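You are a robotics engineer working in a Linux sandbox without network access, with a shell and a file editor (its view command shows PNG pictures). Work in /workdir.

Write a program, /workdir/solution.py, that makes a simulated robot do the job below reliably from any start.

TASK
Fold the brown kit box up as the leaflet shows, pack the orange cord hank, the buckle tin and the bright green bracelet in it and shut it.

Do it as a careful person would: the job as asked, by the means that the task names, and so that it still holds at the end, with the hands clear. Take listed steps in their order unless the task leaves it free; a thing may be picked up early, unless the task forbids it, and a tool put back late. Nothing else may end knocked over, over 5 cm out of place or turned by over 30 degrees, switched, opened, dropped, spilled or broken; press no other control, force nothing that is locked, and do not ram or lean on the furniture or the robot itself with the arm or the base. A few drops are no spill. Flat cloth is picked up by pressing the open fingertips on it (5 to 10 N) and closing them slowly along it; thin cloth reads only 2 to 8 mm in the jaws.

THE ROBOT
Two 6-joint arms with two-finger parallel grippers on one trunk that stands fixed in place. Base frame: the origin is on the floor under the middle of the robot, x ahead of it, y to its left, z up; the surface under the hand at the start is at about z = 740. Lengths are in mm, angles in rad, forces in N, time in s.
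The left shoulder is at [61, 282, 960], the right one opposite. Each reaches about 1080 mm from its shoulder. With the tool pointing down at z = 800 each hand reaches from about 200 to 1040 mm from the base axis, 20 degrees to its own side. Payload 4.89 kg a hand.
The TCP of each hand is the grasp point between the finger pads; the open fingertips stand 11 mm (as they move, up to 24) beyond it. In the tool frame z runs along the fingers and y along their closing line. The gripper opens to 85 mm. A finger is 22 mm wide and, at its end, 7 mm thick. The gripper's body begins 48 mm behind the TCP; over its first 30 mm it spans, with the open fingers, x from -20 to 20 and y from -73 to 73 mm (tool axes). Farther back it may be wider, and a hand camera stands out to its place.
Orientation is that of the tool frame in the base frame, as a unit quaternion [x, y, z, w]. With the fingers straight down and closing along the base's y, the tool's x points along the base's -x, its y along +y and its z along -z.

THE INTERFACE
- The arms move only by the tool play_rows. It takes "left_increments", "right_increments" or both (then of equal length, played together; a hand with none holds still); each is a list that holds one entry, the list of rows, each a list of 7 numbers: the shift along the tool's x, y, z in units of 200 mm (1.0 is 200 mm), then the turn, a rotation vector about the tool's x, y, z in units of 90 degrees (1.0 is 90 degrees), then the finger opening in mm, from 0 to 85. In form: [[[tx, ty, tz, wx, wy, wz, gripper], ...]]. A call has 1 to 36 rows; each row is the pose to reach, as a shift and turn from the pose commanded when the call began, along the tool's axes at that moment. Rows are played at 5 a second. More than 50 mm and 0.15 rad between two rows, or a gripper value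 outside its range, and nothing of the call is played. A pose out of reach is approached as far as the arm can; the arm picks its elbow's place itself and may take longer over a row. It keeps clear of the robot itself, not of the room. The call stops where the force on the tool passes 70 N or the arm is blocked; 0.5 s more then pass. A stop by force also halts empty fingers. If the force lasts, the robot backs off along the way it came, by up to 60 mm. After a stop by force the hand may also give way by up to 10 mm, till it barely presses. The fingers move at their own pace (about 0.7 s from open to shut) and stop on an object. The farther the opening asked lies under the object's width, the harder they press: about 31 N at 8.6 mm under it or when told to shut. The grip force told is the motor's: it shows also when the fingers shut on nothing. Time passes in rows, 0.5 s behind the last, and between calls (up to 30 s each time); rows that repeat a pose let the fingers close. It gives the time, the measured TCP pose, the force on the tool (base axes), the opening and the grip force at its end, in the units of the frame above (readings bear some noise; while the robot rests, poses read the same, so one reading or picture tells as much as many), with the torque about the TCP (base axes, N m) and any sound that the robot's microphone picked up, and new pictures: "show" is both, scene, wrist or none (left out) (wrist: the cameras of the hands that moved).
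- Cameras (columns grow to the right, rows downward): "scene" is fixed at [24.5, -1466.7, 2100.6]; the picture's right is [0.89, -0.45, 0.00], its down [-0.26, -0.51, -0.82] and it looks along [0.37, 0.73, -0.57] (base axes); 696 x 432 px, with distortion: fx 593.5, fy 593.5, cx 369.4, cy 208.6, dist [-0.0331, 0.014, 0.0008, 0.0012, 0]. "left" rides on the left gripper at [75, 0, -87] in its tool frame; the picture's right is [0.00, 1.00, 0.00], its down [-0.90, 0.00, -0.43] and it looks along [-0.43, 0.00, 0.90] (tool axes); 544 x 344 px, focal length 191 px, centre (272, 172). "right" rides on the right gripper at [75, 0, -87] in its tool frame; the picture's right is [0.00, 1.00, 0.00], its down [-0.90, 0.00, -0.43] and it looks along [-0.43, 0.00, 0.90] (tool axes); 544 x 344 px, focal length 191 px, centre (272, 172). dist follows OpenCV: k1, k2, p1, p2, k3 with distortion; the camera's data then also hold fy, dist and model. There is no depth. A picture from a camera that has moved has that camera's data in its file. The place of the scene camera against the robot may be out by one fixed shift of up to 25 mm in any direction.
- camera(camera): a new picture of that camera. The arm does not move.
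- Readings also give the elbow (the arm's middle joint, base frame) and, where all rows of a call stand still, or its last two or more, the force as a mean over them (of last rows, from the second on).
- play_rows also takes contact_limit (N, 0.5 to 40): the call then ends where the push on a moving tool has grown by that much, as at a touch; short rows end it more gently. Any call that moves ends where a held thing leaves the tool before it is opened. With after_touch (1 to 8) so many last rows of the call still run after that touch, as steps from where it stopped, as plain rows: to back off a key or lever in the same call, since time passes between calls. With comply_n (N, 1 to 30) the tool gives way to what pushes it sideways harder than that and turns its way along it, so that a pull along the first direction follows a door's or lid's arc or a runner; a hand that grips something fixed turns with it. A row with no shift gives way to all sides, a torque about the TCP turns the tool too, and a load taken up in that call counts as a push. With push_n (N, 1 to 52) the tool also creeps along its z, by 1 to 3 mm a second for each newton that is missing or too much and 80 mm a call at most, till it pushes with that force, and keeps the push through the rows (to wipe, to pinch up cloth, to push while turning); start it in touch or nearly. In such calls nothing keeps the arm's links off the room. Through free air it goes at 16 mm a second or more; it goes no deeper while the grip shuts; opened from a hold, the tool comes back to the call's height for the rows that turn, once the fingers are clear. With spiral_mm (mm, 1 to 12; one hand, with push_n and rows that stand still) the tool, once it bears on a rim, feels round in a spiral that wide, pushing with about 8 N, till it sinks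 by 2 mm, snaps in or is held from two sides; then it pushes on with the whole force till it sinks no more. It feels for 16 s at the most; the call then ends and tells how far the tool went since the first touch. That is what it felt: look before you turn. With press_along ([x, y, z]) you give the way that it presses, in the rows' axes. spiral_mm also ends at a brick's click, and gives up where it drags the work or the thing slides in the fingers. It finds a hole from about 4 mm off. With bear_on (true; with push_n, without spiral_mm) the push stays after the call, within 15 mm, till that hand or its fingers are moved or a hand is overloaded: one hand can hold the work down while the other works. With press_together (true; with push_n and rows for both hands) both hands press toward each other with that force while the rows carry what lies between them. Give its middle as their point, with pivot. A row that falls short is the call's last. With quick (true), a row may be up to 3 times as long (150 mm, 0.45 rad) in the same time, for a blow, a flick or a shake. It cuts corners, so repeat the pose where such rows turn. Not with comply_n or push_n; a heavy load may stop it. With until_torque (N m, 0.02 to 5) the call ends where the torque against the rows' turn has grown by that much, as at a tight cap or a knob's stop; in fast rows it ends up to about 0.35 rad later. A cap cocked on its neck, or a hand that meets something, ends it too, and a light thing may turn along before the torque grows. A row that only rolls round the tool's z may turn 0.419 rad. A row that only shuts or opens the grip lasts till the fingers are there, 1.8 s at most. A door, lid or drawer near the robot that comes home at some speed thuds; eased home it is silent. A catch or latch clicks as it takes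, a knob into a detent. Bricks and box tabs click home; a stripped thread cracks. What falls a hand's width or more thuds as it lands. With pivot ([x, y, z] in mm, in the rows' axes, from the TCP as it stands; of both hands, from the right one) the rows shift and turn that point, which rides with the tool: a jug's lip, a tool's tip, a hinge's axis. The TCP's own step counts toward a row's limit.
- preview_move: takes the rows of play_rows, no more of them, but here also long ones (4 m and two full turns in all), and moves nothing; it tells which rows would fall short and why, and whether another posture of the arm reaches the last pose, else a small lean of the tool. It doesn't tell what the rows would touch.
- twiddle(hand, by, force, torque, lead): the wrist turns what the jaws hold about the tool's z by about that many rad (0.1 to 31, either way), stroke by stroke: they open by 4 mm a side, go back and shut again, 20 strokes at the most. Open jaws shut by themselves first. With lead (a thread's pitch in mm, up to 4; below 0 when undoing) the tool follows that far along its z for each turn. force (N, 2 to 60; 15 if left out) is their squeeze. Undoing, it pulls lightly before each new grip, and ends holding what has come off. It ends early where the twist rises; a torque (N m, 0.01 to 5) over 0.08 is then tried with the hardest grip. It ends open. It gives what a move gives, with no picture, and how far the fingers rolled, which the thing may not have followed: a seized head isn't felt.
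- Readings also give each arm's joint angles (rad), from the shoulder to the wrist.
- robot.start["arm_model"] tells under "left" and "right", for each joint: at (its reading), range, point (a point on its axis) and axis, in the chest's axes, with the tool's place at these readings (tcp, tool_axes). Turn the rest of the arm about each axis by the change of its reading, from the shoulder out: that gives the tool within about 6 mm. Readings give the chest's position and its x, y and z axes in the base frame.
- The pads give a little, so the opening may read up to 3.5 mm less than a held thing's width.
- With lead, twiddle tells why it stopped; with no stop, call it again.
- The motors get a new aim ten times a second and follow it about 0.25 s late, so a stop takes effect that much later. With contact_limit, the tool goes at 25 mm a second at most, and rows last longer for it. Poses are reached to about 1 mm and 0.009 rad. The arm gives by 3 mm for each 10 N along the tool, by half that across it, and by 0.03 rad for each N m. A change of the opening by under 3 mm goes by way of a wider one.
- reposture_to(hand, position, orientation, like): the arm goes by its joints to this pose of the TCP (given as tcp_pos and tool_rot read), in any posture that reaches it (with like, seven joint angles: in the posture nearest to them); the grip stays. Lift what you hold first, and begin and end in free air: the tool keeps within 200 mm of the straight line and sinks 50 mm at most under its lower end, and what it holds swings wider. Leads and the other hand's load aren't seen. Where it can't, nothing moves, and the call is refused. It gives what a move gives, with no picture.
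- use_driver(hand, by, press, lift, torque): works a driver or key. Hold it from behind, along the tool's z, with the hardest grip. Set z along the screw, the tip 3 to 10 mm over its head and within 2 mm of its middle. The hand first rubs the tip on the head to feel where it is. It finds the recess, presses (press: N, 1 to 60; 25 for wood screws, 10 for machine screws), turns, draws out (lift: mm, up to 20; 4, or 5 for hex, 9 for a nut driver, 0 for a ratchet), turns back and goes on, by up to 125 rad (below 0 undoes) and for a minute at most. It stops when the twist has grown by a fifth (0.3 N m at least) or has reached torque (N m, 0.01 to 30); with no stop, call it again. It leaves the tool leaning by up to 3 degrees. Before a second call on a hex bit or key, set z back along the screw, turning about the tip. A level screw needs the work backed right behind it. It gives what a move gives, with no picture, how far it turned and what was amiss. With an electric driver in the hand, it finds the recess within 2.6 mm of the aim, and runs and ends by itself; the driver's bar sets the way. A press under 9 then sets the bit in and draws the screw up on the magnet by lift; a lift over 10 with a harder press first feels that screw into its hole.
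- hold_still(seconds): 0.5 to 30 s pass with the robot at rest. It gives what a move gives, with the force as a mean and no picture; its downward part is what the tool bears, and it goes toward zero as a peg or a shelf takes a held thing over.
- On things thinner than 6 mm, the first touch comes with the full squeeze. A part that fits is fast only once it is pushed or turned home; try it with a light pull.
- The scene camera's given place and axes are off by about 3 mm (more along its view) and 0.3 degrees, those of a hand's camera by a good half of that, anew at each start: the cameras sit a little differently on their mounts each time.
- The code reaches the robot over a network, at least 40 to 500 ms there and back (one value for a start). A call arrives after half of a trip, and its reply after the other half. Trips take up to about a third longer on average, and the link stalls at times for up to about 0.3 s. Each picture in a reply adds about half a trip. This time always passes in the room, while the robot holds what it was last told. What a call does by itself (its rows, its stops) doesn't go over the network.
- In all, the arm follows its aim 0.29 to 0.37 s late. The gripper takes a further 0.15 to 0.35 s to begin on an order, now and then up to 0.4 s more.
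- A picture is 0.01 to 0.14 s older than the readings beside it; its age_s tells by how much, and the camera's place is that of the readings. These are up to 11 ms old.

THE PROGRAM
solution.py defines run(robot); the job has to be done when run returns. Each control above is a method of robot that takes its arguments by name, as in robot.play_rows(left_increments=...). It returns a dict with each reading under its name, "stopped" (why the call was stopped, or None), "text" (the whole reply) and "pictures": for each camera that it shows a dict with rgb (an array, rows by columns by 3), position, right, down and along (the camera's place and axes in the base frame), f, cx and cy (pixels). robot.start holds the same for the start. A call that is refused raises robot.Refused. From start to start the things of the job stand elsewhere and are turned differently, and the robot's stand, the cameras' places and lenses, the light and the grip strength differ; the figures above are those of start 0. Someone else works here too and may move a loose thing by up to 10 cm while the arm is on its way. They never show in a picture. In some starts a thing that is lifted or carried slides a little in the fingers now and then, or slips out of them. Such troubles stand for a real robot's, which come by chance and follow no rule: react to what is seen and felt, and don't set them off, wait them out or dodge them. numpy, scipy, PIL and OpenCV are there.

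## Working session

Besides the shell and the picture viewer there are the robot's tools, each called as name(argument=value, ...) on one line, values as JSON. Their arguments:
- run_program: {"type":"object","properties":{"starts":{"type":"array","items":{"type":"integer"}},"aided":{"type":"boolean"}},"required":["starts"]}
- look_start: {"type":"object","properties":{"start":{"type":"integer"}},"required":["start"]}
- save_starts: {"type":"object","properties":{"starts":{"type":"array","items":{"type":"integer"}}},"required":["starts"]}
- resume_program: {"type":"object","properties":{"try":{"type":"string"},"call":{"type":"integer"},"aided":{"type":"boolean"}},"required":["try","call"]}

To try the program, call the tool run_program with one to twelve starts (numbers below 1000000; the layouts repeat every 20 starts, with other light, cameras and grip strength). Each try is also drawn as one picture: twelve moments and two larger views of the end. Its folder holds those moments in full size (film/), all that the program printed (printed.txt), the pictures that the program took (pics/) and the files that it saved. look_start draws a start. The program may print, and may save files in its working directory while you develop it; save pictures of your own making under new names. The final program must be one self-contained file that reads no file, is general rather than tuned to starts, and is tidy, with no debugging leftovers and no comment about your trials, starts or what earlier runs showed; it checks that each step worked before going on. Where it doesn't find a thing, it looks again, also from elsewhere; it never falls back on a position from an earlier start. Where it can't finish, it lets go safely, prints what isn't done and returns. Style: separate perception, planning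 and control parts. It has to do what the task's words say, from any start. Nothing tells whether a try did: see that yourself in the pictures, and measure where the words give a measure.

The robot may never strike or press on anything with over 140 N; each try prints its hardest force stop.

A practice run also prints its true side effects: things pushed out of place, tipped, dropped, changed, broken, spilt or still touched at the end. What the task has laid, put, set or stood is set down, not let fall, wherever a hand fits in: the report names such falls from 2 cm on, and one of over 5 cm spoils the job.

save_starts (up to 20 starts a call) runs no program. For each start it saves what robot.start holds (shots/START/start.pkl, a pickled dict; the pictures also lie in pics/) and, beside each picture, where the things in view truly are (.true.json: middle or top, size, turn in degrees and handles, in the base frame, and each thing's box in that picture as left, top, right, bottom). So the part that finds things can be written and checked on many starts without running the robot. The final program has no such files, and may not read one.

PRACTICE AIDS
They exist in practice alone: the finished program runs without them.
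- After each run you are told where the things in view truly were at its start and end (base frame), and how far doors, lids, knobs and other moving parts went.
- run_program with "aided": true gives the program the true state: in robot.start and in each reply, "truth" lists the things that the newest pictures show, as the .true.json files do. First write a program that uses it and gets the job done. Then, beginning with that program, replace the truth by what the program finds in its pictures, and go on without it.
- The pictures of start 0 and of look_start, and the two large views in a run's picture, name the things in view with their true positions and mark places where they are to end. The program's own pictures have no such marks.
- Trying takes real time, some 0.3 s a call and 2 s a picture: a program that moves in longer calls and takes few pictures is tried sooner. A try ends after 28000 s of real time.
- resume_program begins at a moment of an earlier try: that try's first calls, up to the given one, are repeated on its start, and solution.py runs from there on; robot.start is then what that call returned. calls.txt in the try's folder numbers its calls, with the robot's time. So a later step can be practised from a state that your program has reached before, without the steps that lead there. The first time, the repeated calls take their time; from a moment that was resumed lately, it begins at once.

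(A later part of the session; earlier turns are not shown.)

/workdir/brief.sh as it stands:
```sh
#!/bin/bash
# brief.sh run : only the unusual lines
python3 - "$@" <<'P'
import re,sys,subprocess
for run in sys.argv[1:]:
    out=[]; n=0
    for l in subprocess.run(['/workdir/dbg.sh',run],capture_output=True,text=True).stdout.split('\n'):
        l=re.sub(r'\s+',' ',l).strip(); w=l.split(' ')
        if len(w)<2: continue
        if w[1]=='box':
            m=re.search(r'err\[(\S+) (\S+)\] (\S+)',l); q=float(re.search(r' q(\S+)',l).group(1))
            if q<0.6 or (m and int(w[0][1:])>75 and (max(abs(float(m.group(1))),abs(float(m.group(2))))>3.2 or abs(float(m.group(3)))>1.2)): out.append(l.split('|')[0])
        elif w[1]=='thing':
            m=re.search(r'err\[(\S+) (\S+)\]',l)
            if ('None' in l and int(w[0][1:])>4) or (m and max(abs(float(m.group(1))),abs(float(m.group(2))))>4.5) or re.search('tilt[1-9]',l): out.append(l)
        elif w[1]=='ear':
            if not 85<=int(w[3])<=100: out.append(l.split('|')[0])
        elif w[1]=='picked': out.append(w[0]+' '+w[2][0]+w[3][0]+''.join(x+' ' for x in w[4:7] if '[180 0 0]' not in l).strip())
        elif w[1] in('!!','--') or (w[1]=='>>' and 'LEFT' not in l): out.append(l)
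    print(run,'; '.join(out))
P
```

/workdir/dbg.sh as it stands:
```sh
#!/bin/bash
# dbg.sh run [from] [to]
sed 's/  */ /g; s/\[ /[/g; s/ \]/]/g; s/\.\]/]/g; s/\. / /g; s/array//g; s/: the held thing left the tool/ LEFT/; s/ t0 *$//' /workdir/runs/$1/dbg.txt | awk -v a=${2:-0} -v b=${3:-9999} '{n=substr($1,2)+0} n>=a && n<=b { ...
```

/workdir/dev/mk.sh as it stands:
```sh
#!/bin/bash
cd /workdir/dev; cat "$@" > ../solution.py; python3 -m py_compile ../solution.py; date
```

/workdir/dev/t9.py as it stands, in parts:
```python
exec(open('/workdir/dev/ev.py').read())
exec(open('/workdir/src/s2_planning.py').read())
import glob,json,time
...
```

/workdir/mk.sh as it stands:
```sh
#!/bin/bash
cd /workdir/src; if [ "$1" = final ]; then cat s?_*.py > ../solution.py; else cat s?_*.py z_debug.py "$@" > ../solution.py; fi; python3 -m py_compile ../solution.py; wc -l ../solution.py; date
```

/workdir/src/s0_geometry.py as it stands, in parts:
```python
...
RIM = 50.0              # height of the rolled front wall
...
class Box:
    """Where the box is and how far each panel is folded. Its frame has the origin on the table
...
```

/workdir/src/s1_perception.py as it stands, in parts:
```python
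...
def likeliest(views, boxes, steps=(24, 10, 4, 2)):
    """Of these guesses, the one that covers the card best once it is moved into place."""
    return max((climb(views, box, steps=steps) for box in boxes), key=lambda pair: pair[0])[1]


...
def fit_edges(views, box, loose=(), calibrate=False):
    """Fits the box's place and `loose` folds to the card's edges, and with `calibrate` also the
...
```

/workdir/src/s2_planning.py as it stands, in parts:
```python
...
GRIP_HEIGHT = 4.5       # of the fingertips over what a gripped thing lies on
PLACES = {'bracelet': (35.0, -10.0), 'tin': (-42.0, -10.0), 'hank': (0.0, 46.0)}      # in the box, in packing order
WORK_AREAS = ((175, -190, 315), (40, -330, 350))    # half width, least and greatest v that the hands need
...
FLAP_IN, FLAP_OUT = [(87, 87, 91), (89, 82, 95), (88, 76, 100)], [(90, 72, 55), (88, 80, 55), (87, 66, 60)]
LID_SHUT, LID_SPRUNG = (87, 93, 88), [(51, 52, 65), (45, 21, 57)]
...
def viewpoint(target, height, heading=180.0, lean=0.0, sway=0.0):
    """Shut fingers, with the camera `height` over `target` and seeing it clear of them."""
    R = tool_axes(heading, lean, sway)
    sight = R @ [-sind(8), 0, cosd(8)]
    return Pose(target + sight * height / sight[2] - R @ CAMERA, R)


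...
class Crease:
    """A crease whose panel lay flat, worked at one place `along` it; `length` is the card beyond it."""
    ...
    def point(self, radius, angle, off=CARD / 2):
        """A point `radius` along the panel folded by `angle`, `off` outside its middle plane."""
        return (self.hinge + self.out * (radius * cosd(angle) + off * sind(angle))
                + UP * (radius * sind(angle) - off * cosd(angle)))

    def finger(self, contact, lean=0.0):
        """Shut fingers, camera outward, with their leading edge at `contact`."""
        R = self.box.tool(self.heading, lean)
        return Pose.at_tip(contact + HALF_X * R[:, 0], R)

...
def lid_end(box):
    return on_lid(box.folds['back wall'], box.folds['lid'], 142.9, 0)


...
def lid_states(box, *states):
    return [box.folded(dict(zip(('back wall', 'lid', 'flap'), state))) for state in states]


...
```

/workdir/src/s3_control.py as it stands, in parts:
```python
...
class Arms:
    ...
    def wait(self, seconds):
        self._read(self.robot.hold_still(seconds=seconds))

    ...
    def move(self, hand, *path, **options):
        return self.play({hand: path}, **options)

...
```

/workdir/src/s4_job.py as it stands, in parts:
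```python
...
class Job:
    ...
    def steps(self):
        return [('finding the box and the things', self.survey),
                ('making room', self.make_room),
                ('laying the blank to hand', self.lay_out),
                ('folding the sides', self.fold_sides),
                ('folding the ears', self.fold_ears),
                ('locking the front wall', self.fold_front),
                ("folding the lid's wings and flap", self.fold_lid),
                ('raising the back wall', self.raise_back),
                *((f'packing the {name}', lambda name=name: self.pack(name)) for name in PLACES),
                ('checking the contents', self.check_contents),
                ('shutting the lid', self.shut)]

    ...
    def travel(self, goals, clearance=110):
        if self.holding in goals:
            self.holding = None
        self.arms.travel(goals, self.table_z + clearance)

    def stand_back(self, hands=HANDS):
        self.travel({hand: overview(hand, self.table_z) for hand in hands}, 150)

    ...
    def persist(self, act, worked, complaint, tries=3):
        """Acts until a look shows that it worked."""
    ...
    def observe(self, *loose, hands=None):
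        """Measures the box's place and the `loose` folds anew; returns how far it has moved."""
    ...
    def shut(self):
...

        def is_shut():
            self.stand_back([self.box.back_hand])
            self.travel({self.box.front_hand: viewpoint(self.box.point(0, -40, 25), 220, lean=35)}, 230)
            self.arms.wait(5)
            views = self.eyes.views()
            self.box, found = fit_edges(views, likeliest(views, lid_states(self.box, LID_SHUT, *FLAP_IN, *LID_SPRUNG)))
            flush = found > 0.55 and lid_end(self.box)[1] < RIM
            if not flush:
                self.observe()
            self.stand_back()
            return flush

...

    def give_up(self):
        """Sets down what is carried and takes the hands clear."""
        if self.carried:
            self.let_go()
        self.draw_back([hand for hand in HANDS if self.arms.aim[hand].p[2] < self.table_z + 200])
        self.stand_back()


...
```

View /workdir/tmp/m.png

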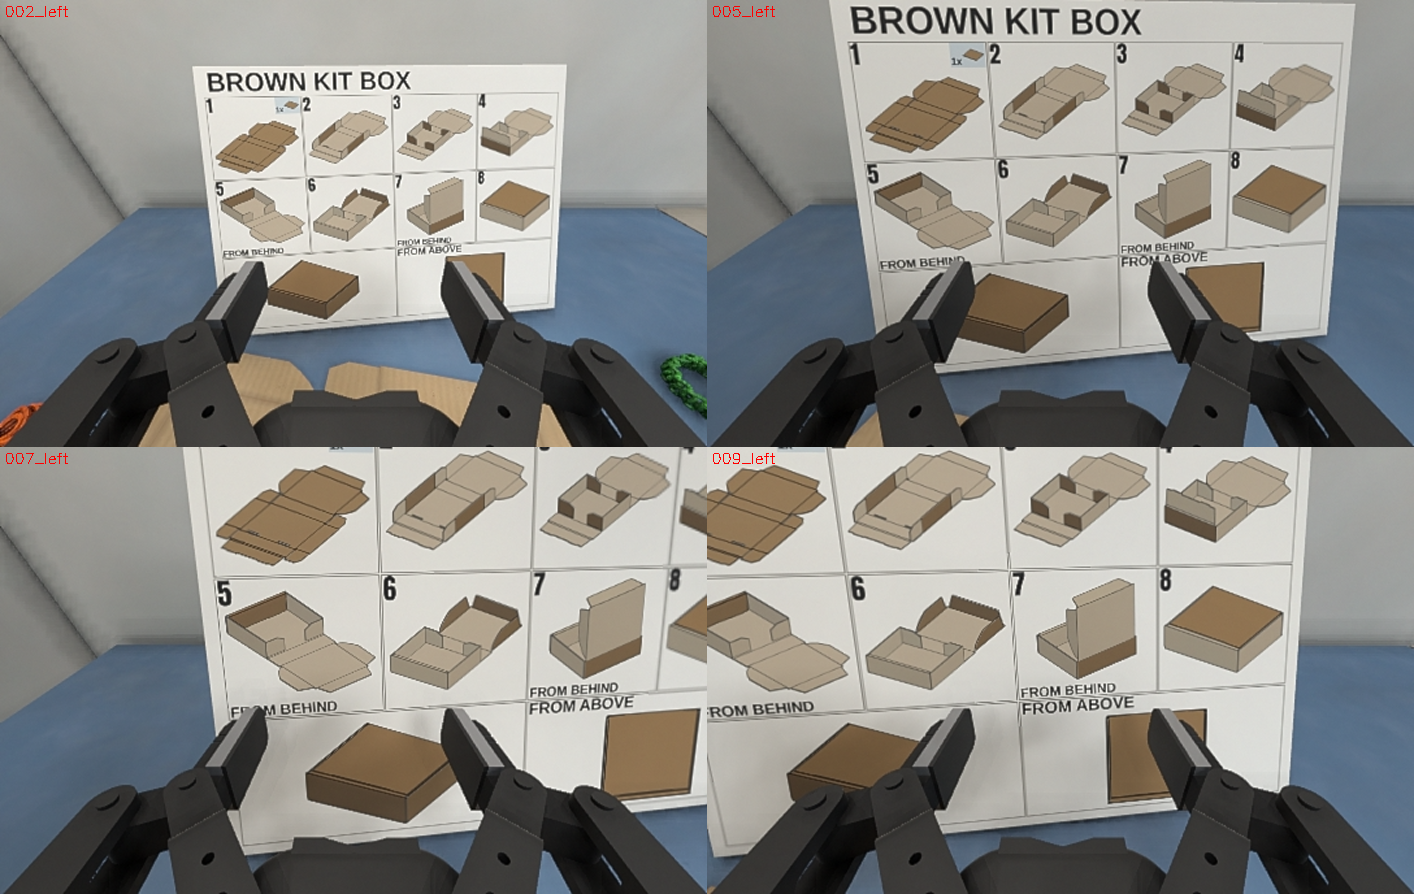

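```bash
cd /workdir && cp -r src tmp/src_v1 && python3 - <<'P'
p='src/s2_planning.py'; s=open(p).read()
old="PLACES = {'bracelet': (35.0, -10.0), 'tin': (-42.0, -10.0), 'hank': (0.0, 46.0)}      # in the box, in packing order"
new="PLACES = {'hank': (-10.0, 48.0), 'tin': (-42.0, -10.0), 'bracelet': (36.0, -10.0)}    # in the box, in packing order"
assert old in s; s=s.replace(old,new)
s=s.rstrip('\n')+'''


def edge_margin(table, box):
    """How far the folded box stands within the table's near edge."""
    return min(box.point(-88, v)[0] for v in (-78, 78)) - table.near_edge


def shoving_path(box, distance):
    """From beside the near side, the shut fingers push the box this far off and leave it."""
    return [Crease(box, 'near side').finger(box.point(u, 0, 22)) for u in (-108, distance - 88, distance - 108)]


'''
open(p,'w').write(s)
p='src/s4_job.py'; s=open(p).read()
old="""                ('shutting the lid', self.shut)]"""
new="""                ('shutting the lid', self.shut),
                ("pushing the box in from the table's edge", self.push_in)]"""
assert old in s; s=s.replace(old,new)
a=s.index("        def is_shut():"); b=s.index("    def give_up")
s=s[:a]+'''        self.persist(close, self.is_shut, 'the lid does not stay shut', tries=5)

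    def is_shut(self):
        self.stand_back([self.box.back_hand])
        self.travel({self.box.front_hand: viewpoint(self.box.point(0, -40, 25), 220, lean=35)}, 230)
        self.arms.wait(5)
        views = self.eyes.views()
        self.box, found = fit_edges(views, likeliest(views, lid_states(self.box, LID_SHUT, *FLAP_IN, *LID_SPRUNG)))
        flush = found > 0.55 and lid_end(self.box)[1] < RIM
        if not flush:
            self.observe()
        self.stand_back()
        return flush

    def push_in(self):
        def shove(_):
            box, distance = self.box, max(0.0, 30 - edge_margin(self.table, self.box))
            path = shoving_path(box, distance)
            self.travel({box.back_hand: path[0]})
            self.arms.move(box.back_hand, *path[1:], step=5, touch=10)
            self.box = Box(box.point(distance, 0), box.heading, box.folds)

        def stands_safe():
            return self.is_shut() and edge_margin(self.table, self.box) > 10

        if edge_margin(self.table, self.box) <= 10:
            self.persist(shove, stands_safe, 'the box does not stand shut and clear of the edge')

'''+s[b:]
open(p,'w').write(s)
P
tail -c 300 src/s1_perception.py | cat -A | tail -5; ./mk.sh
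```

```text
$
    def views(self, hands=HANDS):$
        return [self.view(hand) for hand in hands]$
$
$
1737 ../solution.py
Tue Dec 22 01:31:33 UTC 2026
```

run_program(starts=[43,44,45,46,47,48,49,50,51,52], aided=true)

```text
start 43: the program ran to its end; ended at 787 s after 334 calls; force stops 0; side effects: none; picture: runs/057_start43/film.png
truly, at the start (base frame, mm): brown kit box middle [774.0, 43.0, 741.0], turned 159.0 degrees; orange cord hank middle [866.0, 345.0, 750.0], turned -116.0 degrees; brown kit box inside top [774.0, 41.0, 743.0], turned 159.0 degrees; buckle tin middle [709.0, -350.0, 749.0], turned 14.0 degrees; bright green bracelet middle [967.0, -113.0, 749.0], turned -45.0 degrees; brown kit box lid flap middle [670.0, -223.0, 741.0], turned to 0.0 degrees (shut 90.0, open 0.0); brown kit box right front ear middle [709.0, 178.0, 741.0], turned to -0.0 degrees (shut 90.0, open 0.0); brown kit box left lid wing middle [795.0, -178.0, 741.0], turned to 0.0 degrees (shut 90.0, open 0.0); brown kit box right side middle [672.0, 83.0, 741.0], turned to -0.0 degrees (shut 90.0, open 0.0); brown kit box lid middle [703.0, -139.0, 741.0], turned to -0.0 degrees (shut 90.0, open 0.0); brown kit box inner wall middle [830.0, 186.0, 741.0], turned to 0.0 degrees (shut 90.0, open 0.0); brown kit box wall top middle [821.0, 161.0, 741.0], turned to -0.0 degrees (shut 90.0, open 0.0); brown kit box front wall middle [811.0, 136.0, 741.0], turned to -0.0 degrees (shut 90.0, open 0.0); brown kit box right lid wing middle [609.0, -105.0, 741.0], turned to 0.0 degrees (shut 90.0, open 0.0); brown kit box right back ear middle [636.0, -10.0, 741.0], turned to 0.0 degrees (shut 90.0, open 0.0); brown kit box left back ear middle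 [841.0, -90.0, 741.0], turned to 0.0 degrees (shut 90.0, open 0.0)
truly, at the end (base frame, mm): brown kit box inside top [743.0, 6.0, 743.0], turned 180.0 degrees
truly, parts that move: brown kit box lid flap turns from 90 (shut) to 0 (open) degrees: 0 at the start, 0 to 112.5 on the way, 85.9 at the end; brown kit box right front ear turns from 90 (shut) to 0 (open) degrees: -0 at the start, -60.9 to 163.3 on the way, 89.6 at the end; brown kit box left lid wing turns from 90 (shut) to 0 (open) degrees: 0 at the start, 0 to 160.1 on the way, 93.3 at the end; brown kit box right side turns from 90 (shut) to 0 (open) degrees: -0 at the start, -2.6 to 155.3 on the way, 90.5 at the end; brown kit box lid turns from 90 (shut) to 0 (open) degrees: -0 at the start, -0.3 to 93.8 on the way, 93.8 at the end; brown kit box inner wall turns from 90 (shut) to 0 (open) degrees: 0 at the start, 0 to 108.9 on the way, 89.6 at the end; brown kit box wall top turns from 90 (shut) to 0 (open) degrees: -0 at the start, -0 to 97.8 on the way, 89.5 at the end; brown kit box front wall turns from 90 (shut) to 0 (open) degrees: -0 at the start, -0 to 90.5 on the way, 89.4 at the end
The box is folded, packed and shut.

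start 44: the program ran to its end; ended at 942 s after 363 calls; force stops 0; side effects: none; picture: runs/057_start44/film.png
truly, at the start (base frame, mm): brown kit box middle [810.0, -25.0, 741.0], turned 7.0 degrees; orange cord hank middle [893.0, 331.0, 750.0], turned -47.0 degrees; brown kit box inside top [809.0, -24.0, 743.0], turned 7.0 degrees; buckle tin middle [967.0, -237.0, 749.0], turned -52.0 degrees; bright green bracelet middle [784.0, -339.0, 749.0], turned -34.0 degrees; brown kit box left lid wing middle [686.0, 159.0, 741.0], turned to 0.0 degrees (shut 90.0, open 0.0); brown kit box left front ear middle [713.0, -141.0, 741.0], turned to -0.0 degrees (shut 90.0, open 0.0); brown kit box left back ear middle [688.0, 60.0, 741.0], turned to 0.0 degrees (shut 90.0, open 0.0); brown kit box lid flap middle [774.0, 258.0, 741.0], turned to 0.0 degrees (shut 90.0, open 0.0); brown kit box lid middle [785.0, 168.0, 741.0], turned to 0.0 degrees (shut 90.0, open 0.0); brown kit box inner wall middle [829.0, -178.0, 741.0], turned to 0.0 degrees (shut 90.0, open 0.0); brown kit box left side middle [700.0, -39.0, 741.0], turned to 0.0 degrees (shut 90.0, open 0.0); brown kit box wall top middle [825.0, -152.0, 741.0], turned to -0.0 degrees (shut 90.0, open 0.0); brown kit box back wall middle [797.0, 74.0, 741.0], turned to -0.0 degrees (shut 90.0, open 0.0); brown kit box front wall middle [822.0, -125.0, 741.0], turned to -0.0 degrees (shut 90.0, open 0.0); brown kit box right lid wing middle [884.0, 184.0, 741.0], turned to 0.0 degrees (shut 90.0, open 0.0)
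truly, at the end (base frame, mm): brown kit box inside top [699.0, 3.0, 743.0], turned -1.0 degrees; brown kit box wall top middle [698.0, -72.0, 789.0], turned to 89.6 degrees (shut 90.0, open 0.0)
truly, parts that move: brown kit box left lid wing turns from 90 (shut) to 0 (open) degrees: 0 at the start, -0.5 to 161.8 on the way, 93.4 at the end; brown kit box left front ear turns from 90 (shut) to 0 (open) degrees: -0 at the start, -58.9 to 162.4 on the way, 89.6 at the end; brown kit box left back ear turns from 90 (shut) to 0 (open) degrees: 0 at the start, -58.9 to 166.8 on the way, 89.5 at the end; brown kit box lid flap turns from 90 (shut) to 0 (open) degrees: 0 at the start, 0 to 108.5 on the way, 85.7 at the end; brown kit box lid turns from 90 (shut) to 0 (open) degrees: 0 at the start, -0.2 to 94 on the way, 94 at the end; brown kit box inner wall turns from 90 (shut) to 0 (open) degrees: 0 at the start, 0 to 109 on the way, 89.5 at the end; brown kit box left side turns from 90 (shut) to 0 (open) degrees: 0 at the start, -0.6 to 154.7 on the way, 91.1 at the end; brown kit box wall top turns from 90 (shut) to 0 (open) degrees: -0 at the start, -0 to 97.8 on the way, 89.6 at the end
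The box is folded, packed and shut.

start 45: the program ran to its end; ended at 914 s after 373 calls; force stops 0; side effects: none; picture: runs/057_start45/film.png
truly, at the start (base frame, mm): brown kit box middle [752.0, 67.0, 741.0], turned 27.0 degrees; orange cord hank middle [834.0, 496.0, 750.0], turned 164.0 degrees; brown kit box inside top [751.0, 69.0, 743.0], turned 27.0 degrees; buckle tin middle [779.0, -208.0, 749.0], turned 117.0 degrees; bright green bracelet middle [878.0, -168.0, 749.0], turned -62.0 degrees; brown kit box lid flap middle [624.0, 323.0, 741.0], turned to 0.0 degrees (shut 90.0, open 0.0); brown kit box lid middle [665.0, 242.0, 741.0], turned to -0.0 degrees (shut 90.0, open 0.0); brown kit box right lid wing middle [753.0, 289.0, 741.0], turned to 0.0 degrees (shut 90.0, open 0.0); brown kit box left lid wing middle [574.0, 200.0, 741.0], turned to 0.0 degrees (shut 90.0, open 0.0); brown kit box back wall middle [707.0, 157.0, 741.0], turned to -0.0 degrees (shut 90.0, open 0.0); brown kit box right back ear middle [806.0, 205.0, 741.0], turned to 0.0 degrees (shut 90.0, open 0.0); brown kit box left back ear middle [609.0, 107.0, 741.0], turned to 0.0 degrees (shut 90.0, open 0.0); brown kit box right side middle [851.0, 116.0, 741.0], turned to 0.0 degrees (shut 90.0, open 0.0); brown kit box left side middle [653.0, 18.0, 741.0], turned to 0.0 degrees (shut 90.0, open 0.0); brown kit box left front ear middle [699.0, -74.0, 741.0], turned to -0.0 degrees (shut 90.0, open 0.0); brown kit box inner wall middle [821.0, -70.0, 741.0], turned to 0.0 degrees (shut 90.0, open 0.0)
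truly, at the end (base frame, mm): brown kit box inside top [698.0, -5.0, 743.0], turned -1.0 degrees; brown kit box wall top middle [697.0, -81.0, 789.0], turned to 89.5 degrees (shut 90.0, open 0.0)
truly, parts that move: brown kit box lid flap turns from 90 (shut) to 0 (open) degrees: 0 at the start, 0 to 120.8 on the way, 86.1 at the end; brown kit box lid turns from 90 (shut) to 0 (open) degrees: -0 at the start, -0.3 to 93.5 on the way, 93.5 at the end; brown kit box right lid wing turns from 90 (shut) to 0 (open) degrees: 0 at the start, 0 to 159.4 on the way, 94 at the end; brown kit box left lid wing turns from 90 (shut) to 0 (open) degrees: 0 at the start, -0.2 to 159.5 on the way, 94 at the end; brown kit box back wall turns from 90 (shut) to 0 (open) degrees: -0 at the start, -0.9 to 90.7 on the way, 87.4 at the end; brown kit box right back ear turns from 90 (shut) to 0 (open) degrees: 0 at the start, -67.7 to 164.7 on the way, 90.9 at the end; brown kit box left back ear turns from 90 (shut) to 0 (open) degrees: 0 at the start, -60.1 to 167.9 on the way, 89.4 at the end; brown kit box right side turns from 90 (shut) to 0 (open) degrees: 0 at the start, 0 to 157.5 on the way, 91.3 at the end
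The box is folded, packed and shut.

start 46: the program ran to its end; ended at 850 s after 364 calls; force stops 0; side effects: none; picture: runs/057_start46/film.png
truly, at the start (base frame, mm): brown kit box middle [831.0, 86.0, 741.0], turned 176.0 degrees; orange cord hank middle [970.0, 308.0, 750.0], turned -16.0 degrees; brown kit box inside top [831.0, 84.0, 743.0], turned 176.0 degrees; buckle tin middle [751.0, -286.0, 749.0], turned -148.0 degrees; bright green bracelet middle [924.0, -295.0, 749.0], turned 74.0 degrees; brown kit box right front ear middle [729.0, 196.0, 741.0], turned to -0.0 degrees (shut 90.0, open 0.0); brown kit box right lid wing middle [716.0, -104.0, 741.0], turned to 0.0 degrees (shut 90.0, open 0.0); brown kit box right side middle [721.0, 94.0, 741.0], turned to 0.0 degrees (shut 90.0, open 0.0); brown kit box lid flap middle [809.0, -199.0, 741.0], turned to 0.0 degrees (shut 90.0, open 0.0); brown kit box wall top middle [841.0, 212.0, 741.0], turned to -0.0 degrees (shut 90.0, open 0.0); brown kit box inner wall middle [843.0, 239.0, 741.0], turned to 0.0 degrees (shut 90.0, open 0.0); brown kit box front wall middle [839.0, 186.0, 741.0], turned to -0.0 degrees (shut 90.0, open 0.0); brown kit box lid middle [816.0, -109.0, 741.0], turned to 0.0 degrees (shut 90.0, open 0.0); brown kit box right back ear middle [714.0, -5.0, 741.0], turned to 0.0 degrees (shut 90.0, open 0.0)
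truly, at the end (base frame, mm): brown kit box middle [699.0, 8.0, 741.0], turned -179.0 degrees; brown kit box inside top [699.0, 6.0, 743.0], turned -179.0 degrees; brown kit box wall top middle [697.0, 81.0, 789.0], turned to 90.1 degrees (shut 90.0, open 0.0)
truly, parts that move: brown kit box right front ear turns from 90 (shut) to 0 (open) degrees: -0 at the start, -57.5 to 162.5 on the way, 89.6 at the end; brown kit box right lid wing turns from 90 (shut) to 0 (open) degrees: 0 at the start, -0.2 to 159.7 on the way, 93.5 at the end; brown kit box right side turns from 90 (shut) to 0 (open) degrees: 0 at the start, -0.4 to 154.3 on the way, 90 at the end; brown kit box lid flap turns from 90 (shut) to 0 (open) degrees: 0 at the start, 0 to 108.8 on the way, 85.7 at the end; brown kit box wall top turns from 90 (shut) to 0 (open) degrees: -0 at the start, -0 to 97.8 on the way, 90.1 at the end; brown kit box inner wall turns from 90 (shut) to 0 (open) degrees: 0 at the start, 0 to 108.2 on the way, 89 at the end; brown kit box front wall turns from 90 (shut) to 0 (open) degrees: -0 at the start, -0 to 90.5 on the way, 89.4 at the end; brown kit box lid turns from 90 (shut) to 0 (open) degrees: 0 at the start, -0.3 to 93.9 on the way, 93.9 at the end
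The box is folded, packed and shut.

start 47: the program ran to its end; ended at 832 s after 333 calls; force stops 0; side effects: none; picture: runs/057_start47/film.png
truly, at the start (base frame, mm): brown kit box middle [776.0, 257.0, 741.0], turned 165.0 degrees; orange cord hank middle [945.0, 510.0, 750.0], turned 93.0 degrees; brown kit box inside top [776.0, 255.0, 743.0], turned 165.0 degrees; buckle tin middle [746.0, -177.0, 749.0], turned 81.0 degrees; bright green bracelet middle [996.0, -236.0, 749.0], turned 101.0 degrees; brown kit box lid flap middle [700.0, -19.0, 741.0], turned to 0.0 degrees (shut 90.0, open 0.0); brown kit box right front ear middle [698.0, 385.0, 741.0], turned to -0.0 degrees (shut 90.0, open 0.0); brown kit box right lid wing middle [627.0, 92.0, 741.0], turned to 0.0 degrees (shut 90.0, open 0.0); brown kit box lid middle [724.0, 68.0, 741.0], turned to 0.0 degrees (shut 90.0, open 0.0); brown kit box left lid wing middle [820.0, 39.0, 741.0], turned to 0.0 degrees (shut 90.0, open 0.0); brown kit box right side middle [670.0, 286.0, 741.0], turned to -0.0 degrees (shut 90.0, open 0.0); brown kit box inner wall middle [817.0, 405.0, 741.0], turned to 0.0 degrees (shut 90.0, open 0.0); brown kit box wall top middle [810.0, 379.0, 741.0], turned to -0.0 degrees (shut 90.0, open 0.0); brown kit box front wall middle [803.0, 353.0, 741.0], turned to -0.0 degrees (shut 90.0, open 0.0); brown kit box back wall middle [750.0, 160.0, 741.0], turned to -0.0 degrees (shut 90.0, open 0.0); brown kit box right back ear middle [644.0, 190.0, 741.0], turned to 0.0 degrees (shut 90.0, open 0.0)
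truly, at the end (base frame, mm): brown kit box inside top [742.0, 8.0, 743.0], turned -179.0 degrees
truly, parts that move: brown kit box lid flap turns from 90 (shut) to 0 (open) degrees: 0 at the start, 0 to 115.8 on the way, 86.3 at the end; brown kit box right front ear turns from 90 (shut) to 0 (open) degrees: -0 at the start, -50.1 to 161.9 on the way, 89.6 at the end; brown kit box right lid wing turns from 90 (shut) to 0 (open) degrees: 0 at the start, -3.4 to 157.8 on the way, 92.8 at the end; brown kit box lid turns from 90 (shut) to 0 (open) degrees: 0 at the start, -0.4 to 93.4 on the way, 93.4 at the end; brown kit box left lid wing turns from 90 (shut) to 0 (open) degrees: 0 at the start, 0 to 159.6 on the way, 94.1 at the end; brown kit box right side turns from 90 (shut) to 0 (open) degrees: -0 at the start, -1.8 to 152.1 on the way, 90.1 at the end; brown kit box inner wall turns from 90 (shut) to 0 (open) degrees: 0 at the start, 0 to 109.5 on the way, 89.9 at the end; brown kit box wall top turns from 90 (shut) to 0 (open) degrees: -0 at the start, -0 to 97.6 on the way, 89.2 at the end
The box is folded, packed and shut.

start 48: the program ran to its end; ended at 796 s after 329 calls; force stops 0; side effects: none; picture: runs/057_start48/film.png
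truly, at the start (base frame, mm): brown kit box middle [780.0, 58.0, 741.0], turned 11.0 degrees; orange cord hank middle [885.0, 441.0, 750.0], turned 74.0 degrees; brown kit box inside top [779.0, 59.0, 743.0], turned 11.0 degrees; buckle tin middle [790.0, -182.0, 749.0], turned -62.0 degrees; bright green bracelet middle [781.0, -310.0, 749.0], turned -130.0 degrees; brown kit box left front ear middle [691.0, -63.0, 741.0], turned to -0.0 degrees (shut 90.0, open 0.0); brown kit box inner wall middle [809.0, -93.0, 741.0], turned to 0.0 degrees (shut 90.0, open 0.0); brown kit box left lid wing middle [645.0, 234.0, 741.0], turned to 0.0 degrees (shut 90.0, open 0.0); brown kit box wall top middle [804.0, -67.0, 741.0], turned to -0.0 degrees (shut 90.0, open 0.0); brown kit box front wall middle [799.0, -41.0, 741.0], turned to -0.0 degrees (shut 90.0, open 0.0); brown kit box left back ear middle [653.0, 135.0, 741.0], turned to 0.0 degrees (shut 90.0, open 0.0); brown kit box lid middle [743.0, 250.0, 741.0], turned to 0.0 degrees (shut 90.0, open 0.0); brown kit box left side middle [672.0, 37.0, 741.0], turned to 0.0 degrees (shut 90.0, open 0.0); brown kit box lid flap middle [726.0, 338.0, 741.0], turned to 0.0 degrees (shut 90.0, open 0.0); brown kit box back wall middle [761.0, 156.0, 741.0], turned to -0.0 degrees (shut 90.0, open 0.0); brown kit box right front ear middle [907.0, -22.0, 741.0], turned to -0.0 degrees (shut 90.0, open 0.0)
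truly, at the end (base frame, mm): brown kit box inside top [696.0, -7.0, 743.0], turned 0.0 degrees; brown kit box wall top middle [695.0, -82.0, 789.0], turned to 90.6 degrees (shut 90.0, open 0.0)
truly, parts that move: brown kit box left front ear turns from 90 (shut) to 0 (open) degrees: -0 at the start, -58.2 to 164.2 on the way, 89.6 at the end; brown kit box inner wall turns from 90 (shut) to 0 (open) degrees: 0 at the start, 0 to 110.3 on the way, 88.6 at the end; brown kit box left lid wing turns from 90 (shut) to 0 (open) degrees: 0 at the start, -0.4 to 159.2 on the way, 93.6 at the end; brown kit box wall top turns from 90 (shut) to 0 (open) degrees: -0 at the start, -0 to 97.5 on the way, 90.6 at the end; brown kit box front wall turns from 90 (shut) to 0 (open) degrees: -0 at the start, -0 to 90.5 on the way, 89.4 at the end; brown kit box left back ear turns from 90 (shut) to 0 (open) degrees: 0 at the start, -58.1 to 167.4 on the way, 89.4 at the end; brown kit box lid turns from 90 (shut) to 0 (open) degrees: 0 at the start, -0.2 to 93.8 on the way, 93.8 at the end; brown kit box left side turns from 90 (shut) to 0 (open) degrees: 0 at the start, -0.3 to 154.5 on the way, 90.2 at the end
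The box is folded, packed and shut.

start 49: the program ran to its end; ended at 1038 s after 420 calls; force stops 0; side effects: none; picture: runs/057_start49/film.png
truly, at the start (base frame, mm): brown kit box middle [739.0, 11.0, 741.0], turned -2.0 degrees; orange cord hank middle [923.0, 377.0, 750.0], turned -96.0 degrees; brown kit box inside top [739.0, 13.0, 743.0], turned -2.0 degrees; buckle tin middle [711.0, -232.0, 749.0], turned 122.0 degrees; bright green bracelet middle [937.0, -300.0, 749.0], turned 91.0 degrees; brown kit box left lid wing middle [647.0, 213.0, 741.0], turned to 0.0 degrees (shut 90.0, open 0.0); brown kit box lid flap middle [750.0, 297.0, 741.0], turned to 0.0 degrees (shut 90.0, open 0.0); brown kit box lid middle [746.0, 206.0, 741.0], turned to 0.0 degrees (shut 90.0, open 0.0); brown kit box inner wall middle [734.0, -142.0, 741.0], turned to 0.0 degrees (shut 90.0, open 0.0); brown kit box left back ear middle [633.0, 115.0, 741.0], turned to 0.0 degrees (shut 90.0, open 0.0); brown kit box left front ear middle [625.0, -87.0, 741.0], turned to -0.0 degrees (shut 90.0, open 0.0); brown kit box wall top middle [734.0, -116.0, 741.0], turned to -0.0 degrees (shut 90.0, open 0.0); brown kit box back wall middle [743.0, 111.0, 741.0], turned to -0.0 degrees (shut 90.0, open 0.0); brown kit box right lid wing middle [846.0, 206.0, 741.0], turned to 0.0 degrees (shut 90.0, open 0.0); brown kit box front wall middle [735.0, -89.0, 741.0], turned to -0.0 degrees (shut 90.0, open 0.0); brown kit box left side middle [629.0, 15.0, 741.0], turned to 0.0 degrees (shut 90.0, open 0.0)
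truly, at the end (base frame, mm): brown kit box inside top [696.0, 2.0, 743.0], turned -1.0 degrees; brown kit box wall top middle [695.0, -73.0, 788.0], turned to 94.4 degrees (shut 90.0, open 0.0)
truly, parts that move: brown kit box left lid wing turns from 90 (shut) to 0 (open) degrees: 0 at the start, -0.1 to 159.9 on the way, 94.6 at the end; brown kit box lid flap turns from 90 (shut) to 0 (open) degrees: 0 at the start, 0 to 115.6 on the way, 86.3 at the end; brown kit box lid turns from 90 (shut) to 0 (open) degrees: 0 at the start, -0.4 to 93.3 on the way, 93.3 at the end; brown kit box inner wall turns from 90 (shut) to 0 (open) degrees: 0 at the start, 0 to 109.3 on the way, 84.7 at the end; brown kit box left back ear turns from 90 (shut) to 0 (open) degrees: 0 at the start, -52.8 to 163.1 on the way, 89.4 at the end; brown kit box left front ear turns from 90 (shut) to 0 (open) degrees: -0 at the start, -52.8 to 163.8 on the way, 89.6 at the end; brown kit box wall top turns from 90 (shut) to 0 (open) degrees: -0 at the start, -0 to 98 on the way, 94.4 at the end; brown kit box back wall turns from 90 (shut) to 0 (open) degrees: -0 at the start, -0.9 to 90.8 on the way, 87.4 at the end
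The box is folded, packed and shut.

start 50: the program ran to its end; ended at 772 s after 325 calls; force stops 0; side effects: none; picture: runs/057_start50/film.png
truly, at the start (base frame, mm): brown kit box middle [734.0, 59.0, 741.0], turned -26.0 degrees; orange cord hank middle [787.0, 487.0, 750.0], turned 44.0 degrees; brown kit box inside top [734.0, 61.0, 743.0], turned -26.0 degrees; buckle tin middle [848.0, -209.0, 749.0], turned -76.0 degrees; bright green bracelet middle [834.0, -330.0, 749.0], turned 27.0 degrees; brown kit box left back ear middle [678.0, 197.0, 741.0], turned to 0.0 degrees (shut 90.0, open 0.0); brown kit box left lid wing middle [730.0, 281.0, 741.0], turned to 0.0 degrees (shut 90.0, open 0.0); brown kit box left side middle [634.0, 107.0, 741.0], turned to 0.0 degrees (shut 90.0, open 0.0); brown kit box inner wall middle [666.0, -79.0, 741.0], turned to 0.0 degrees (shut 90.0, open 0.0); brown kit box wall top middle [678.0, -55.0, 741.0], turned to -0.0 degrees (shut 90.0, open 0.0); brown kit box left front ear middle [590.0, 15.0, 741.0], turned to -0.0 degrees (shut 90.0, open 0.0); brown kit box front wall middle [690.0, -31.0, 741.0], turned to -0.0 degrees (shut 90.0, open 0.0); brown kit box back wall middle [777.0, 149.0, 741.0], turned to -0.0 degrees (shut 90.0, open 0.0); brown kit box lid middle [819.0, 235.0, 741.0], turned to 0.0 degrees (shut 90.0, open 0.0); brown kit box right front ear middle [788.0, -81.0, 741.0], turned to -0.0 degrees (shut 90.0, open 0.0); brown kit box lid flap middle [859.0, 316.0, 741.0], turned to 0.0 degrees (shut 90.0, open 0.0)
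truly, at the end (base frame, mm): brown kit box middle [697.0, -7.0, 741.0], turned -2.0 degrees; brown kit box inside top [697.0, -5.0, 743.0], turned -2.0 degrees; brown kit box wall top middle [694.0, -80.0, 789.0], turned to 89.6 degrees (shut 90.0, open 0.0)
truly, parts that move: brown kit box left back ear turns from 90 (shut) to 0 (open) degrees: 0 at the start, -61 to 163 on the way, 89.4 at the end; brown kit box left lid wing turns from 90 (shut) to 0 (open) degrees: 0 at the start, -0.2 to 157.4 on the way, 92.3 at the end; brown kit box left side turns from 90 (shut) to 0 (open) degrees: 0 at the start, -0.9 to 155.3 on the way, 90 at the end; brown kit box inner wall turns from 90 (shut) to 0 (open) degrees: 0 at the start, 0 to 109.1 on the way, 89.5 at the end; brown kit box wall top turns from 90 (shut) to 0 (open) degrees: -0 at the start, -0 to 97.5 on the way, 89.6 at the end; brown kit box left front ear turns from 90 (shut) to 0 (open) degrees: -0 at the start, -61 to 163 on the way, 89.6 at the end; brown kit box front wall turns from 90 (shut) to 0 (open) degrees: -0 at the start, -0.1 to 90.5 on the way, 89.4 at the end; brown kit box back wall turns from 90 (shut) to 0 (open) degrees: -0 at the start, -0.3 to 90.6 on the way, 87.4 at the end
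The box is folded, packed and shut.

start 51: the program ran to its end; ended at 343 s after 166 calls; force stops 2, the hardest at 70 N; side effects: none; picture: runs/057_start51/film.png
truly, at the start (base frame, mm): brown kit box middle [818.0, 98.0, 741.0], turned 149.0 degrees; orange cord hank middle [887.0, 475.0, 750.0], turned 85.0 degrees; brown kit box inside top [817.0, 96.0, 743.0], turned 149.0 degrees; buckle tin middle [782.0, -246.0, 749.0], turned -146.0 degrees; bright green bracelet middle [913.0, -189.0, 749.0], turned -162.0 degrees; brown kit box lid flap middle [671.0, -148.0, 741.0], turned to 0.0 degrees (shut 90.0, open 0.0); brown kit box left lid wing middle [802.0, -124.0, 741.0], turned to 0.0 degrees (shut 90.0, open 0.0); brown kit box lid middle [718.0, -70.0, 741.0], turned to 0.0 degrees (shut 90.0, open 0.0); brown kit box right front ear middle [776.0, 242.0, 741.0], turned to -0.0 degrees (shut 90.0, open 0.0); brown kit box right side middle [723.0, 154.0, 741.0], turned to 0.0 degrees (shut 90.0, open 0.0); brown kit box right lid wing middle [630.0, -21.0, 741.0], turned to 0.0 degrees (shut 90.0, open 0.0); brown kit box left back ear middle [861.0, -44.0, 741.0], turned to 0.0 degrees (shut 90.0, open 0.0); brown kit box inner wall middle [896.0, 230.0, 741.0], turned to 0.0 degrees (shut 90.0, open 0.0); brown kit box back wall middle [766.0, 12.0, 741.0], turned to -0.0 degrees (shut 90.0, open 0.0); brown kit box wall top middle [883.0, 207.0, 741.0], turned to -0.0 degrees (shut 90.0, open 0.0); brown kit box front wall middle [869.0, 184.0, 741.0], turned to -0.0 degrees (shut 90.0, open 0.0)
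truly, at the end (base frame, mm): brown kit box middle [688.0, -12.0, 742.0], turned 163.0 degrees; orange cord hank middle [887.0, 475.0, 750.0], turned 85.0 degrees; brown kit box inside top [688.0, -14.0, 743.0], turned 163.0 degrees; buckle tin middle [782.0, -360.0, 749.0], turned -146.0 degrees; bright green bracelet middle [913.0, -189.0, 749.0], turned -162.0 degrees; brown kit box right back ear middle [587.0, -71.0, 774.0], turned to 62.6 degrees (shut 90.0, open 0.0)
truly, parts that move: brown kit box lid flap turns from 90 (shut) to 0 (open) degrees: 0 at the start, 0 to 0.3 on the way, 0.2 at the end; brown kit box left lid wing turns from 90 (shut) to 0 (open) degrees: 0 at the start, 0 to 0.5 on the way, 0.4 at the end; brown kit box lid turns from 90 (shut) to 0 (open) degrees: 0 at the start, -0.3 to 0.3 on the way, 0 at the end; brown kit box right front ear turns from 90 (shut) to 0 (open) degrees: -0 at the start, -55.5 to 0.1 on the way, -28.8 at the end; brown kit box right side turns from 90 (shut) to 0 (open) degrees: 0 at the start, -2.1 to 153.7 on the way, 56 at the end; brown kit box right lid wing turns from 90 (shut) to 0 (open) degrees: 0 at the start, 0 to 0.2 on the way, 0.1 at the end; brown kit box left back ear turns from 90 (shut) to 0 (open) degrees: 0 at the start, -67.7 to 166.6 on the way, 91.9 at the end; brown kit box inner wall turns from 90 (shut) to 0 (open) degrees: 0 at the start, 0 to 0 on the way, -0 at the end
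Stopped while folding the ears: the near front ear does not stay in. Not done: folding the ears, locking the front wall, folding the lid's wings and flap, raising the back wall, packing the hank, packing the tin, packing the bracelet, checking the contents, shutting the lid, pushing the box in from the table's edge

start 52: the program ran to its end; ended at 805 s after 343 calls; force stops 0; side effects: none; picture: runs/057_start52/film.png
truly, at the start (base frame, mm): brown kit box middle [739.0, -50.0, 741.0], turned -30.0 degrees; orange cord hank middle [772.0, 295.0, 750.0], turned -112.0 degrees; brown kit box inside top [740.0, -49.0, 743.0], turned -30.0 degrees; buckle tin middle [755.0, -311.0, 749.0], turned 6.0 degrees; bright green bracelet middle [909.0, -359.0, 749.0], turned 0.0 degrees; brown kit box inner wall middle [662.0, -183.0, 741.0], turned to 0.0 degrees (shut 90.0, open 0.0); brown kit box wall top middle [676.0, -161.0, 741.0], turned to -0.0 degrees (shut 90.0, open 0.0); brown kit box right front ear middle [783.0, -194.0, 741.0], turned to -0.0 degrees (shut 90.0, open 0.0); brown kit box front wall middle [689.0, -137.0, 741.0], turned to -0.0 degrees (shut 90.0, open 0.0); brown kit box left back ear middle [693.0, 91.0, 741.0], turned to 0.0 degrees (shut 90.0, open 0.0); brown kit box left lid wing middle [751.0, 171.0, 741.0], turned to 0.0 degrees (shut 90.0, open 0.0); brown kit box left front ear middle [592.0, -84.0, 741.0], turned to -0.0 degrees (shut 90.0, open 0.0); brown kit box right side middle [834.0, -105.0, 741.0], turned to 0.0 degrees (shut 90.0, open 0.0); brown kit box left side middle [643.0, 5.0, 741.0], turned to 0.0 degrees (shut 90.0, open 0.0); brown kit box back wall middle [789.0, 37.0, 741.0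], turned to -0.0 degrees (shut 90.0, open 0.0); brown kit box lid middle [836.0, 119.0, 741.0], turned to 0.0 degrees (shut 90.0, open 0.0)
truly, at the end (base frame, mm): brown kit box inside top [694.0, -8.0, 743.0], turned 0.0 degrees; brown kit box wall top middle [693.0, -83.0, 789.0], turned to 90.5 degrees (shut 90.0, open 0.0)
truly, parts that move: brown kit box inner wall turns from 90 (shut) to 0 (open) degrees: 0 at the start, 0 to 109.6 on the way, 88.7 at the end; brown kit box wall top turns from 90 (shut) to 0 (open) degrees: -0 at the start, -0 to 98.5 on the way, 90.5 at the end; brown kit box right front ear turns from 90 (shut) to 0 (open) degrees: -0 at the start, -68.2 to 165 on the way, 89.6 at the end; brown kit box front wall turns from 90 (shut) to 0 (open) degrees: -0 at the start, -0 to 90.6 on the way, 89.4 at the end; brown kit box left back ear turns from 90 (shut) to 0 (open) degrees: 0 at the start, -54.8 to 164.3 on the way, 89.4 at the end; brown kit box left lid wing turns from 90 (shut) to 0 (open) degrees: 0 at the start, 0 to 157.8 on the way, 92.6 at the end; brown kit box left front ear turns from 90 (shut) to 0 (open) degrees: -0 at the start, -54.8 to 165.5 on the way, 89.6 at the end; brown kit box right side turns from 90 (shut) to 0 (open) degrees: 0 at the start, 0 to 157.6 on the way, 90.4 at the end
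The box is folded, packed and shut.
```

```bash
cd /workdir && ./dbg.sh 057_start51 20 | cut -c1-200; ./brief.sh 057_start4{3,4,5,6,7,8,9} 057_start5{0,2}
```

```text
#25  thing tin r [780.9 -360.4] err[-1.1 -0.4] z749 tilt0
#29  box lr [816.6 99.1] -120.7 q0.98 err[-1.8 -0.2] 0.3
#32  box l [815.8 99.8] -121.1 q0.74 err[-2.8 -0.4] -0.1
#34  felt 739.61
#40  box lr [712.6 16.4] -95.0 q0.97 err[-1.6 -2.3] 0.0
#43  box l [713 15.1] -95.0 q0.62 err[-1 -1] -0.0
#45  felt 739.52
#51  box lr [692.8 3.2] -90.6 q0.97 err[-1.2 -2.2] 0.4
#61  box lrlrlr [692.8 2.6] -90.5 q0.74 err[-1.2 -1.6] 0.5
#61  calib [693.7 2.1 739.6] -90.70 [-1 -0.2 2.3 -0.6 -2.1 -0.1] [0.9 0.3 -2 -0.6 -0.7 1.7]
#65  box lr [693.7 1.9] -90.7 q0.95 err[-0.4 -0.9] 0.3
#69  box r [693.4 2] -90.7 q0.98 err[-0.6 -1] 0.3
#81  box r [695.5 2.3] -89.8 q0.91 err[-0.5 -1.3] 0.2 t0 ns:91 |rbe=-28 rfe=-28 rs=90
#98  box r [692.4 3] -91.2 q0.83 err[-0.6 -1] -0.2 t0 fs:92 |lbe=-36 lfe=-36 ls=93 rbe=-28 rfe=-28 rs=90
#104  >> row 3 (right hand) LEFT
#107  ear fbe 95 | lbe=96 lfe=-36 ls=92 rbe=-28 rfe=-28 rs=90
#111  >> row 14 (left hand): the force on the tool passed its limit at 70 N (the readings are from after the stop)
#113  !! fold_ear stopped in row 14 (left hand): the force on the tool passed its limit at 70 N (the readings are from after the stop); the commanded pose is now the measured one
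#116  ear nbe 30 | lbe=96 lfe=-35 ls=92 rbe=63 rfe=-28 rs=71
#122  ear nbe 95 | lbe=96 lfe=-35 ls=92 rbe=63 rfe=-28 rs=47
#126  box lr [683.3 7.8] -104.4 q0.58 err[-3.1 -1.1] -1.4
#130  box lr [683.7 7.9] -104.4 q0.58 err[-2.7 -1.2] -1.4
#134  box l [684.6 7.5] -104.2 q0.64 err[-1.7 -1.1] -1.2
#139  >> row 7 (right hand) LEFT
#143  ear ffe 95 | lbe=96 lfe=96 ls=91 rbe=63 rfe=-28 rs=47
#144  >> row 9 (left hand): the force on the tool passed its limit at 70 N (the readings are from after the stop)
#146  !! fold_ear stopped in row 9 (left hand): the force on the tool passed its limit at 70 N (the readings are from after the stop); the commanded pose is now the measured one
#148  ear nfe 5 | lbe=96 lfe=95 ls=91 rbe=63 rfe=-29 rs=47
#153  !! fold_ear the ear did not give way
#155  ear nfe 35 | lbe=96 lfe=95 ls=91 rbe=63 rfe=-33 rs=52
#159  !! fold_ear the ear did not give way
#161  ear nfe 35 | lbe=96 lfe=95 ls=91 rbe=63 rfe=-29 rs=56
#166  end rbe=63 cpu 8
057_start43 #9 tr[180 0 0; #143 >> heard: click, click; #195 box r [686.4 4.3] -90.5 q0.79 err[0.4 -3.3] -0.5 t0 flap:58 ; #225 hl[244 0 0; #243 tr[180 0 0; #262 br[195 10 0; #276 br[180 0 0
057_start44 #5 thing hank l None true [893.0, 331.0, 750.0] tilt0; #5 thing hank r None true [893.0, 331.0, 750.0] tilt0; #7 thing hank l None true [893.0, 331.0, 750.0] tilt0; #15 hl[133 0 0; #163 >> heard: click, click; #215 box l [676.5 -0.3] 90.5 q0.85 err[0.5 -3.3] 0.5 t0 flap:55 ; #247 hl[133 0 0; #266 tr[75 -10 0; #280 tr[180 0 0; #300 br[180 0 0
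057_start45 #5 thing hank r None true [834.0, 496.0, 750.0] tilt0; #11 br[180 0 0; #25 tr[180 0 0; #39 box r [750.7 65.1] 116.6 q0.56 err[-2 -1.2] -0.4; #130 ear nbe 50 ; #183 >> heard: click, click; #269 hl[164 0 0; #290 tr[180 0 0; #308 br[180 0 0
057_start46 #5 thing hank l None true [970.0, 308.0, 750.0] tilt0; #5 thing hank r None true [970.0, 308.0, 750.0] tilt0; #7 thing hank l None true [970.0, 308.0, 750.0] tilt0; #16 tr[180 0 0; #32 hl[164 10 0; #177 >> heard: click, click; #264 hl[165 0 0; #282 tr[180 0 0; #306 br[180 0 0
057_start47 #6 thing hank l None true [945.0, 510.0, 750.0] tilt0; #14 tr[180 0 0; #28 box l [779.4 256.8] -105.1 q0.59 err[3.4 -0.7] -0.1; #37 box l [709.7 33.7] -92.5 q0.59 err[3.6 -0.8] 0.5; #144 >> heard: click, click; #194 box r [686.1 6.3] -89.6 q0.84 err[0.1 -4.3] -0.6 t0 flap:59 ; #224 hl[94 0 0; #243 tr[180 0 0; #262 br[45 -10 0; #276 br[180 0 0
057_start48 #6 thing hank l None true [885.0, 441.0, 750.0] tilt0; #14 tr[180 0 0; #153 >> heard: click, click; #233 hl[254 0 0; #252 tr[180 0 0; #272 br[180 0 0
057_start49 #5 thing hank l None true [923.0, 377.0, 750.0] tilt0; #5 thing hank r None true [923.0, 377.0, 750.0] tilt0; #7 thing hank l None true [923.0, 377.0, 750.0] tilt0; #17 tr[180 0 0; #31 box r [735 10.5] 87.9 q0.52 err[-4 -0.7] -0.1; #31 box r [742.6 10.2] 87.6 q0.54 err[3.6 -0.6] -0.4; #45 box r [684.4 0.9] 89.9 q0.56 err[-3.6 -1.1] -0.1; #56 box r [679.1 -0.6] 89.9 q0.57 err[-3.9 -1.6] -0.1; #75 box lrlrlr [682.4 1.7] 89.8 q0.58 err[0.4 0.7] -0.2; #171 >> heard: click, click; #289 hl[298 -30 -8; #303 hl[115 0 0; #322 tr[180 0 0; #340 br[180 0 0; #344 !! carry stopped in row 25 (right hand) LEFT; the commanded pose is now the measured one; #348 thing bracelet r [728.7 4.2] err[3.7 2.2] z752 tilt180; #354 thing bracelet l [727.5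 2.2] err[2.5 0.2] z752 tilt180; #357 bl[165 0 0; #366 thing bracelet l [712.5 -6.8] err[3.5 1.2] z752 tilt180; #372 thing bracelet r [710.5 -5.9] err[1.5 2.1] z752 tilt180
057_start50 #9 tr[180 0 0; #139 >> heard: click, click; #226 hl[224 0 0; #245 tr[180 0 0; #264 br[180 0 0
057_start52 #9 hl[248 0 0; #159 >> heard: click, click; #240 hl[248 0 0; #257 thing tin r [764.5 -271.4] err[-1.5 -9.4] z749 tilt0; #264 tr[180 0 0; #283 br[180 0 0
```

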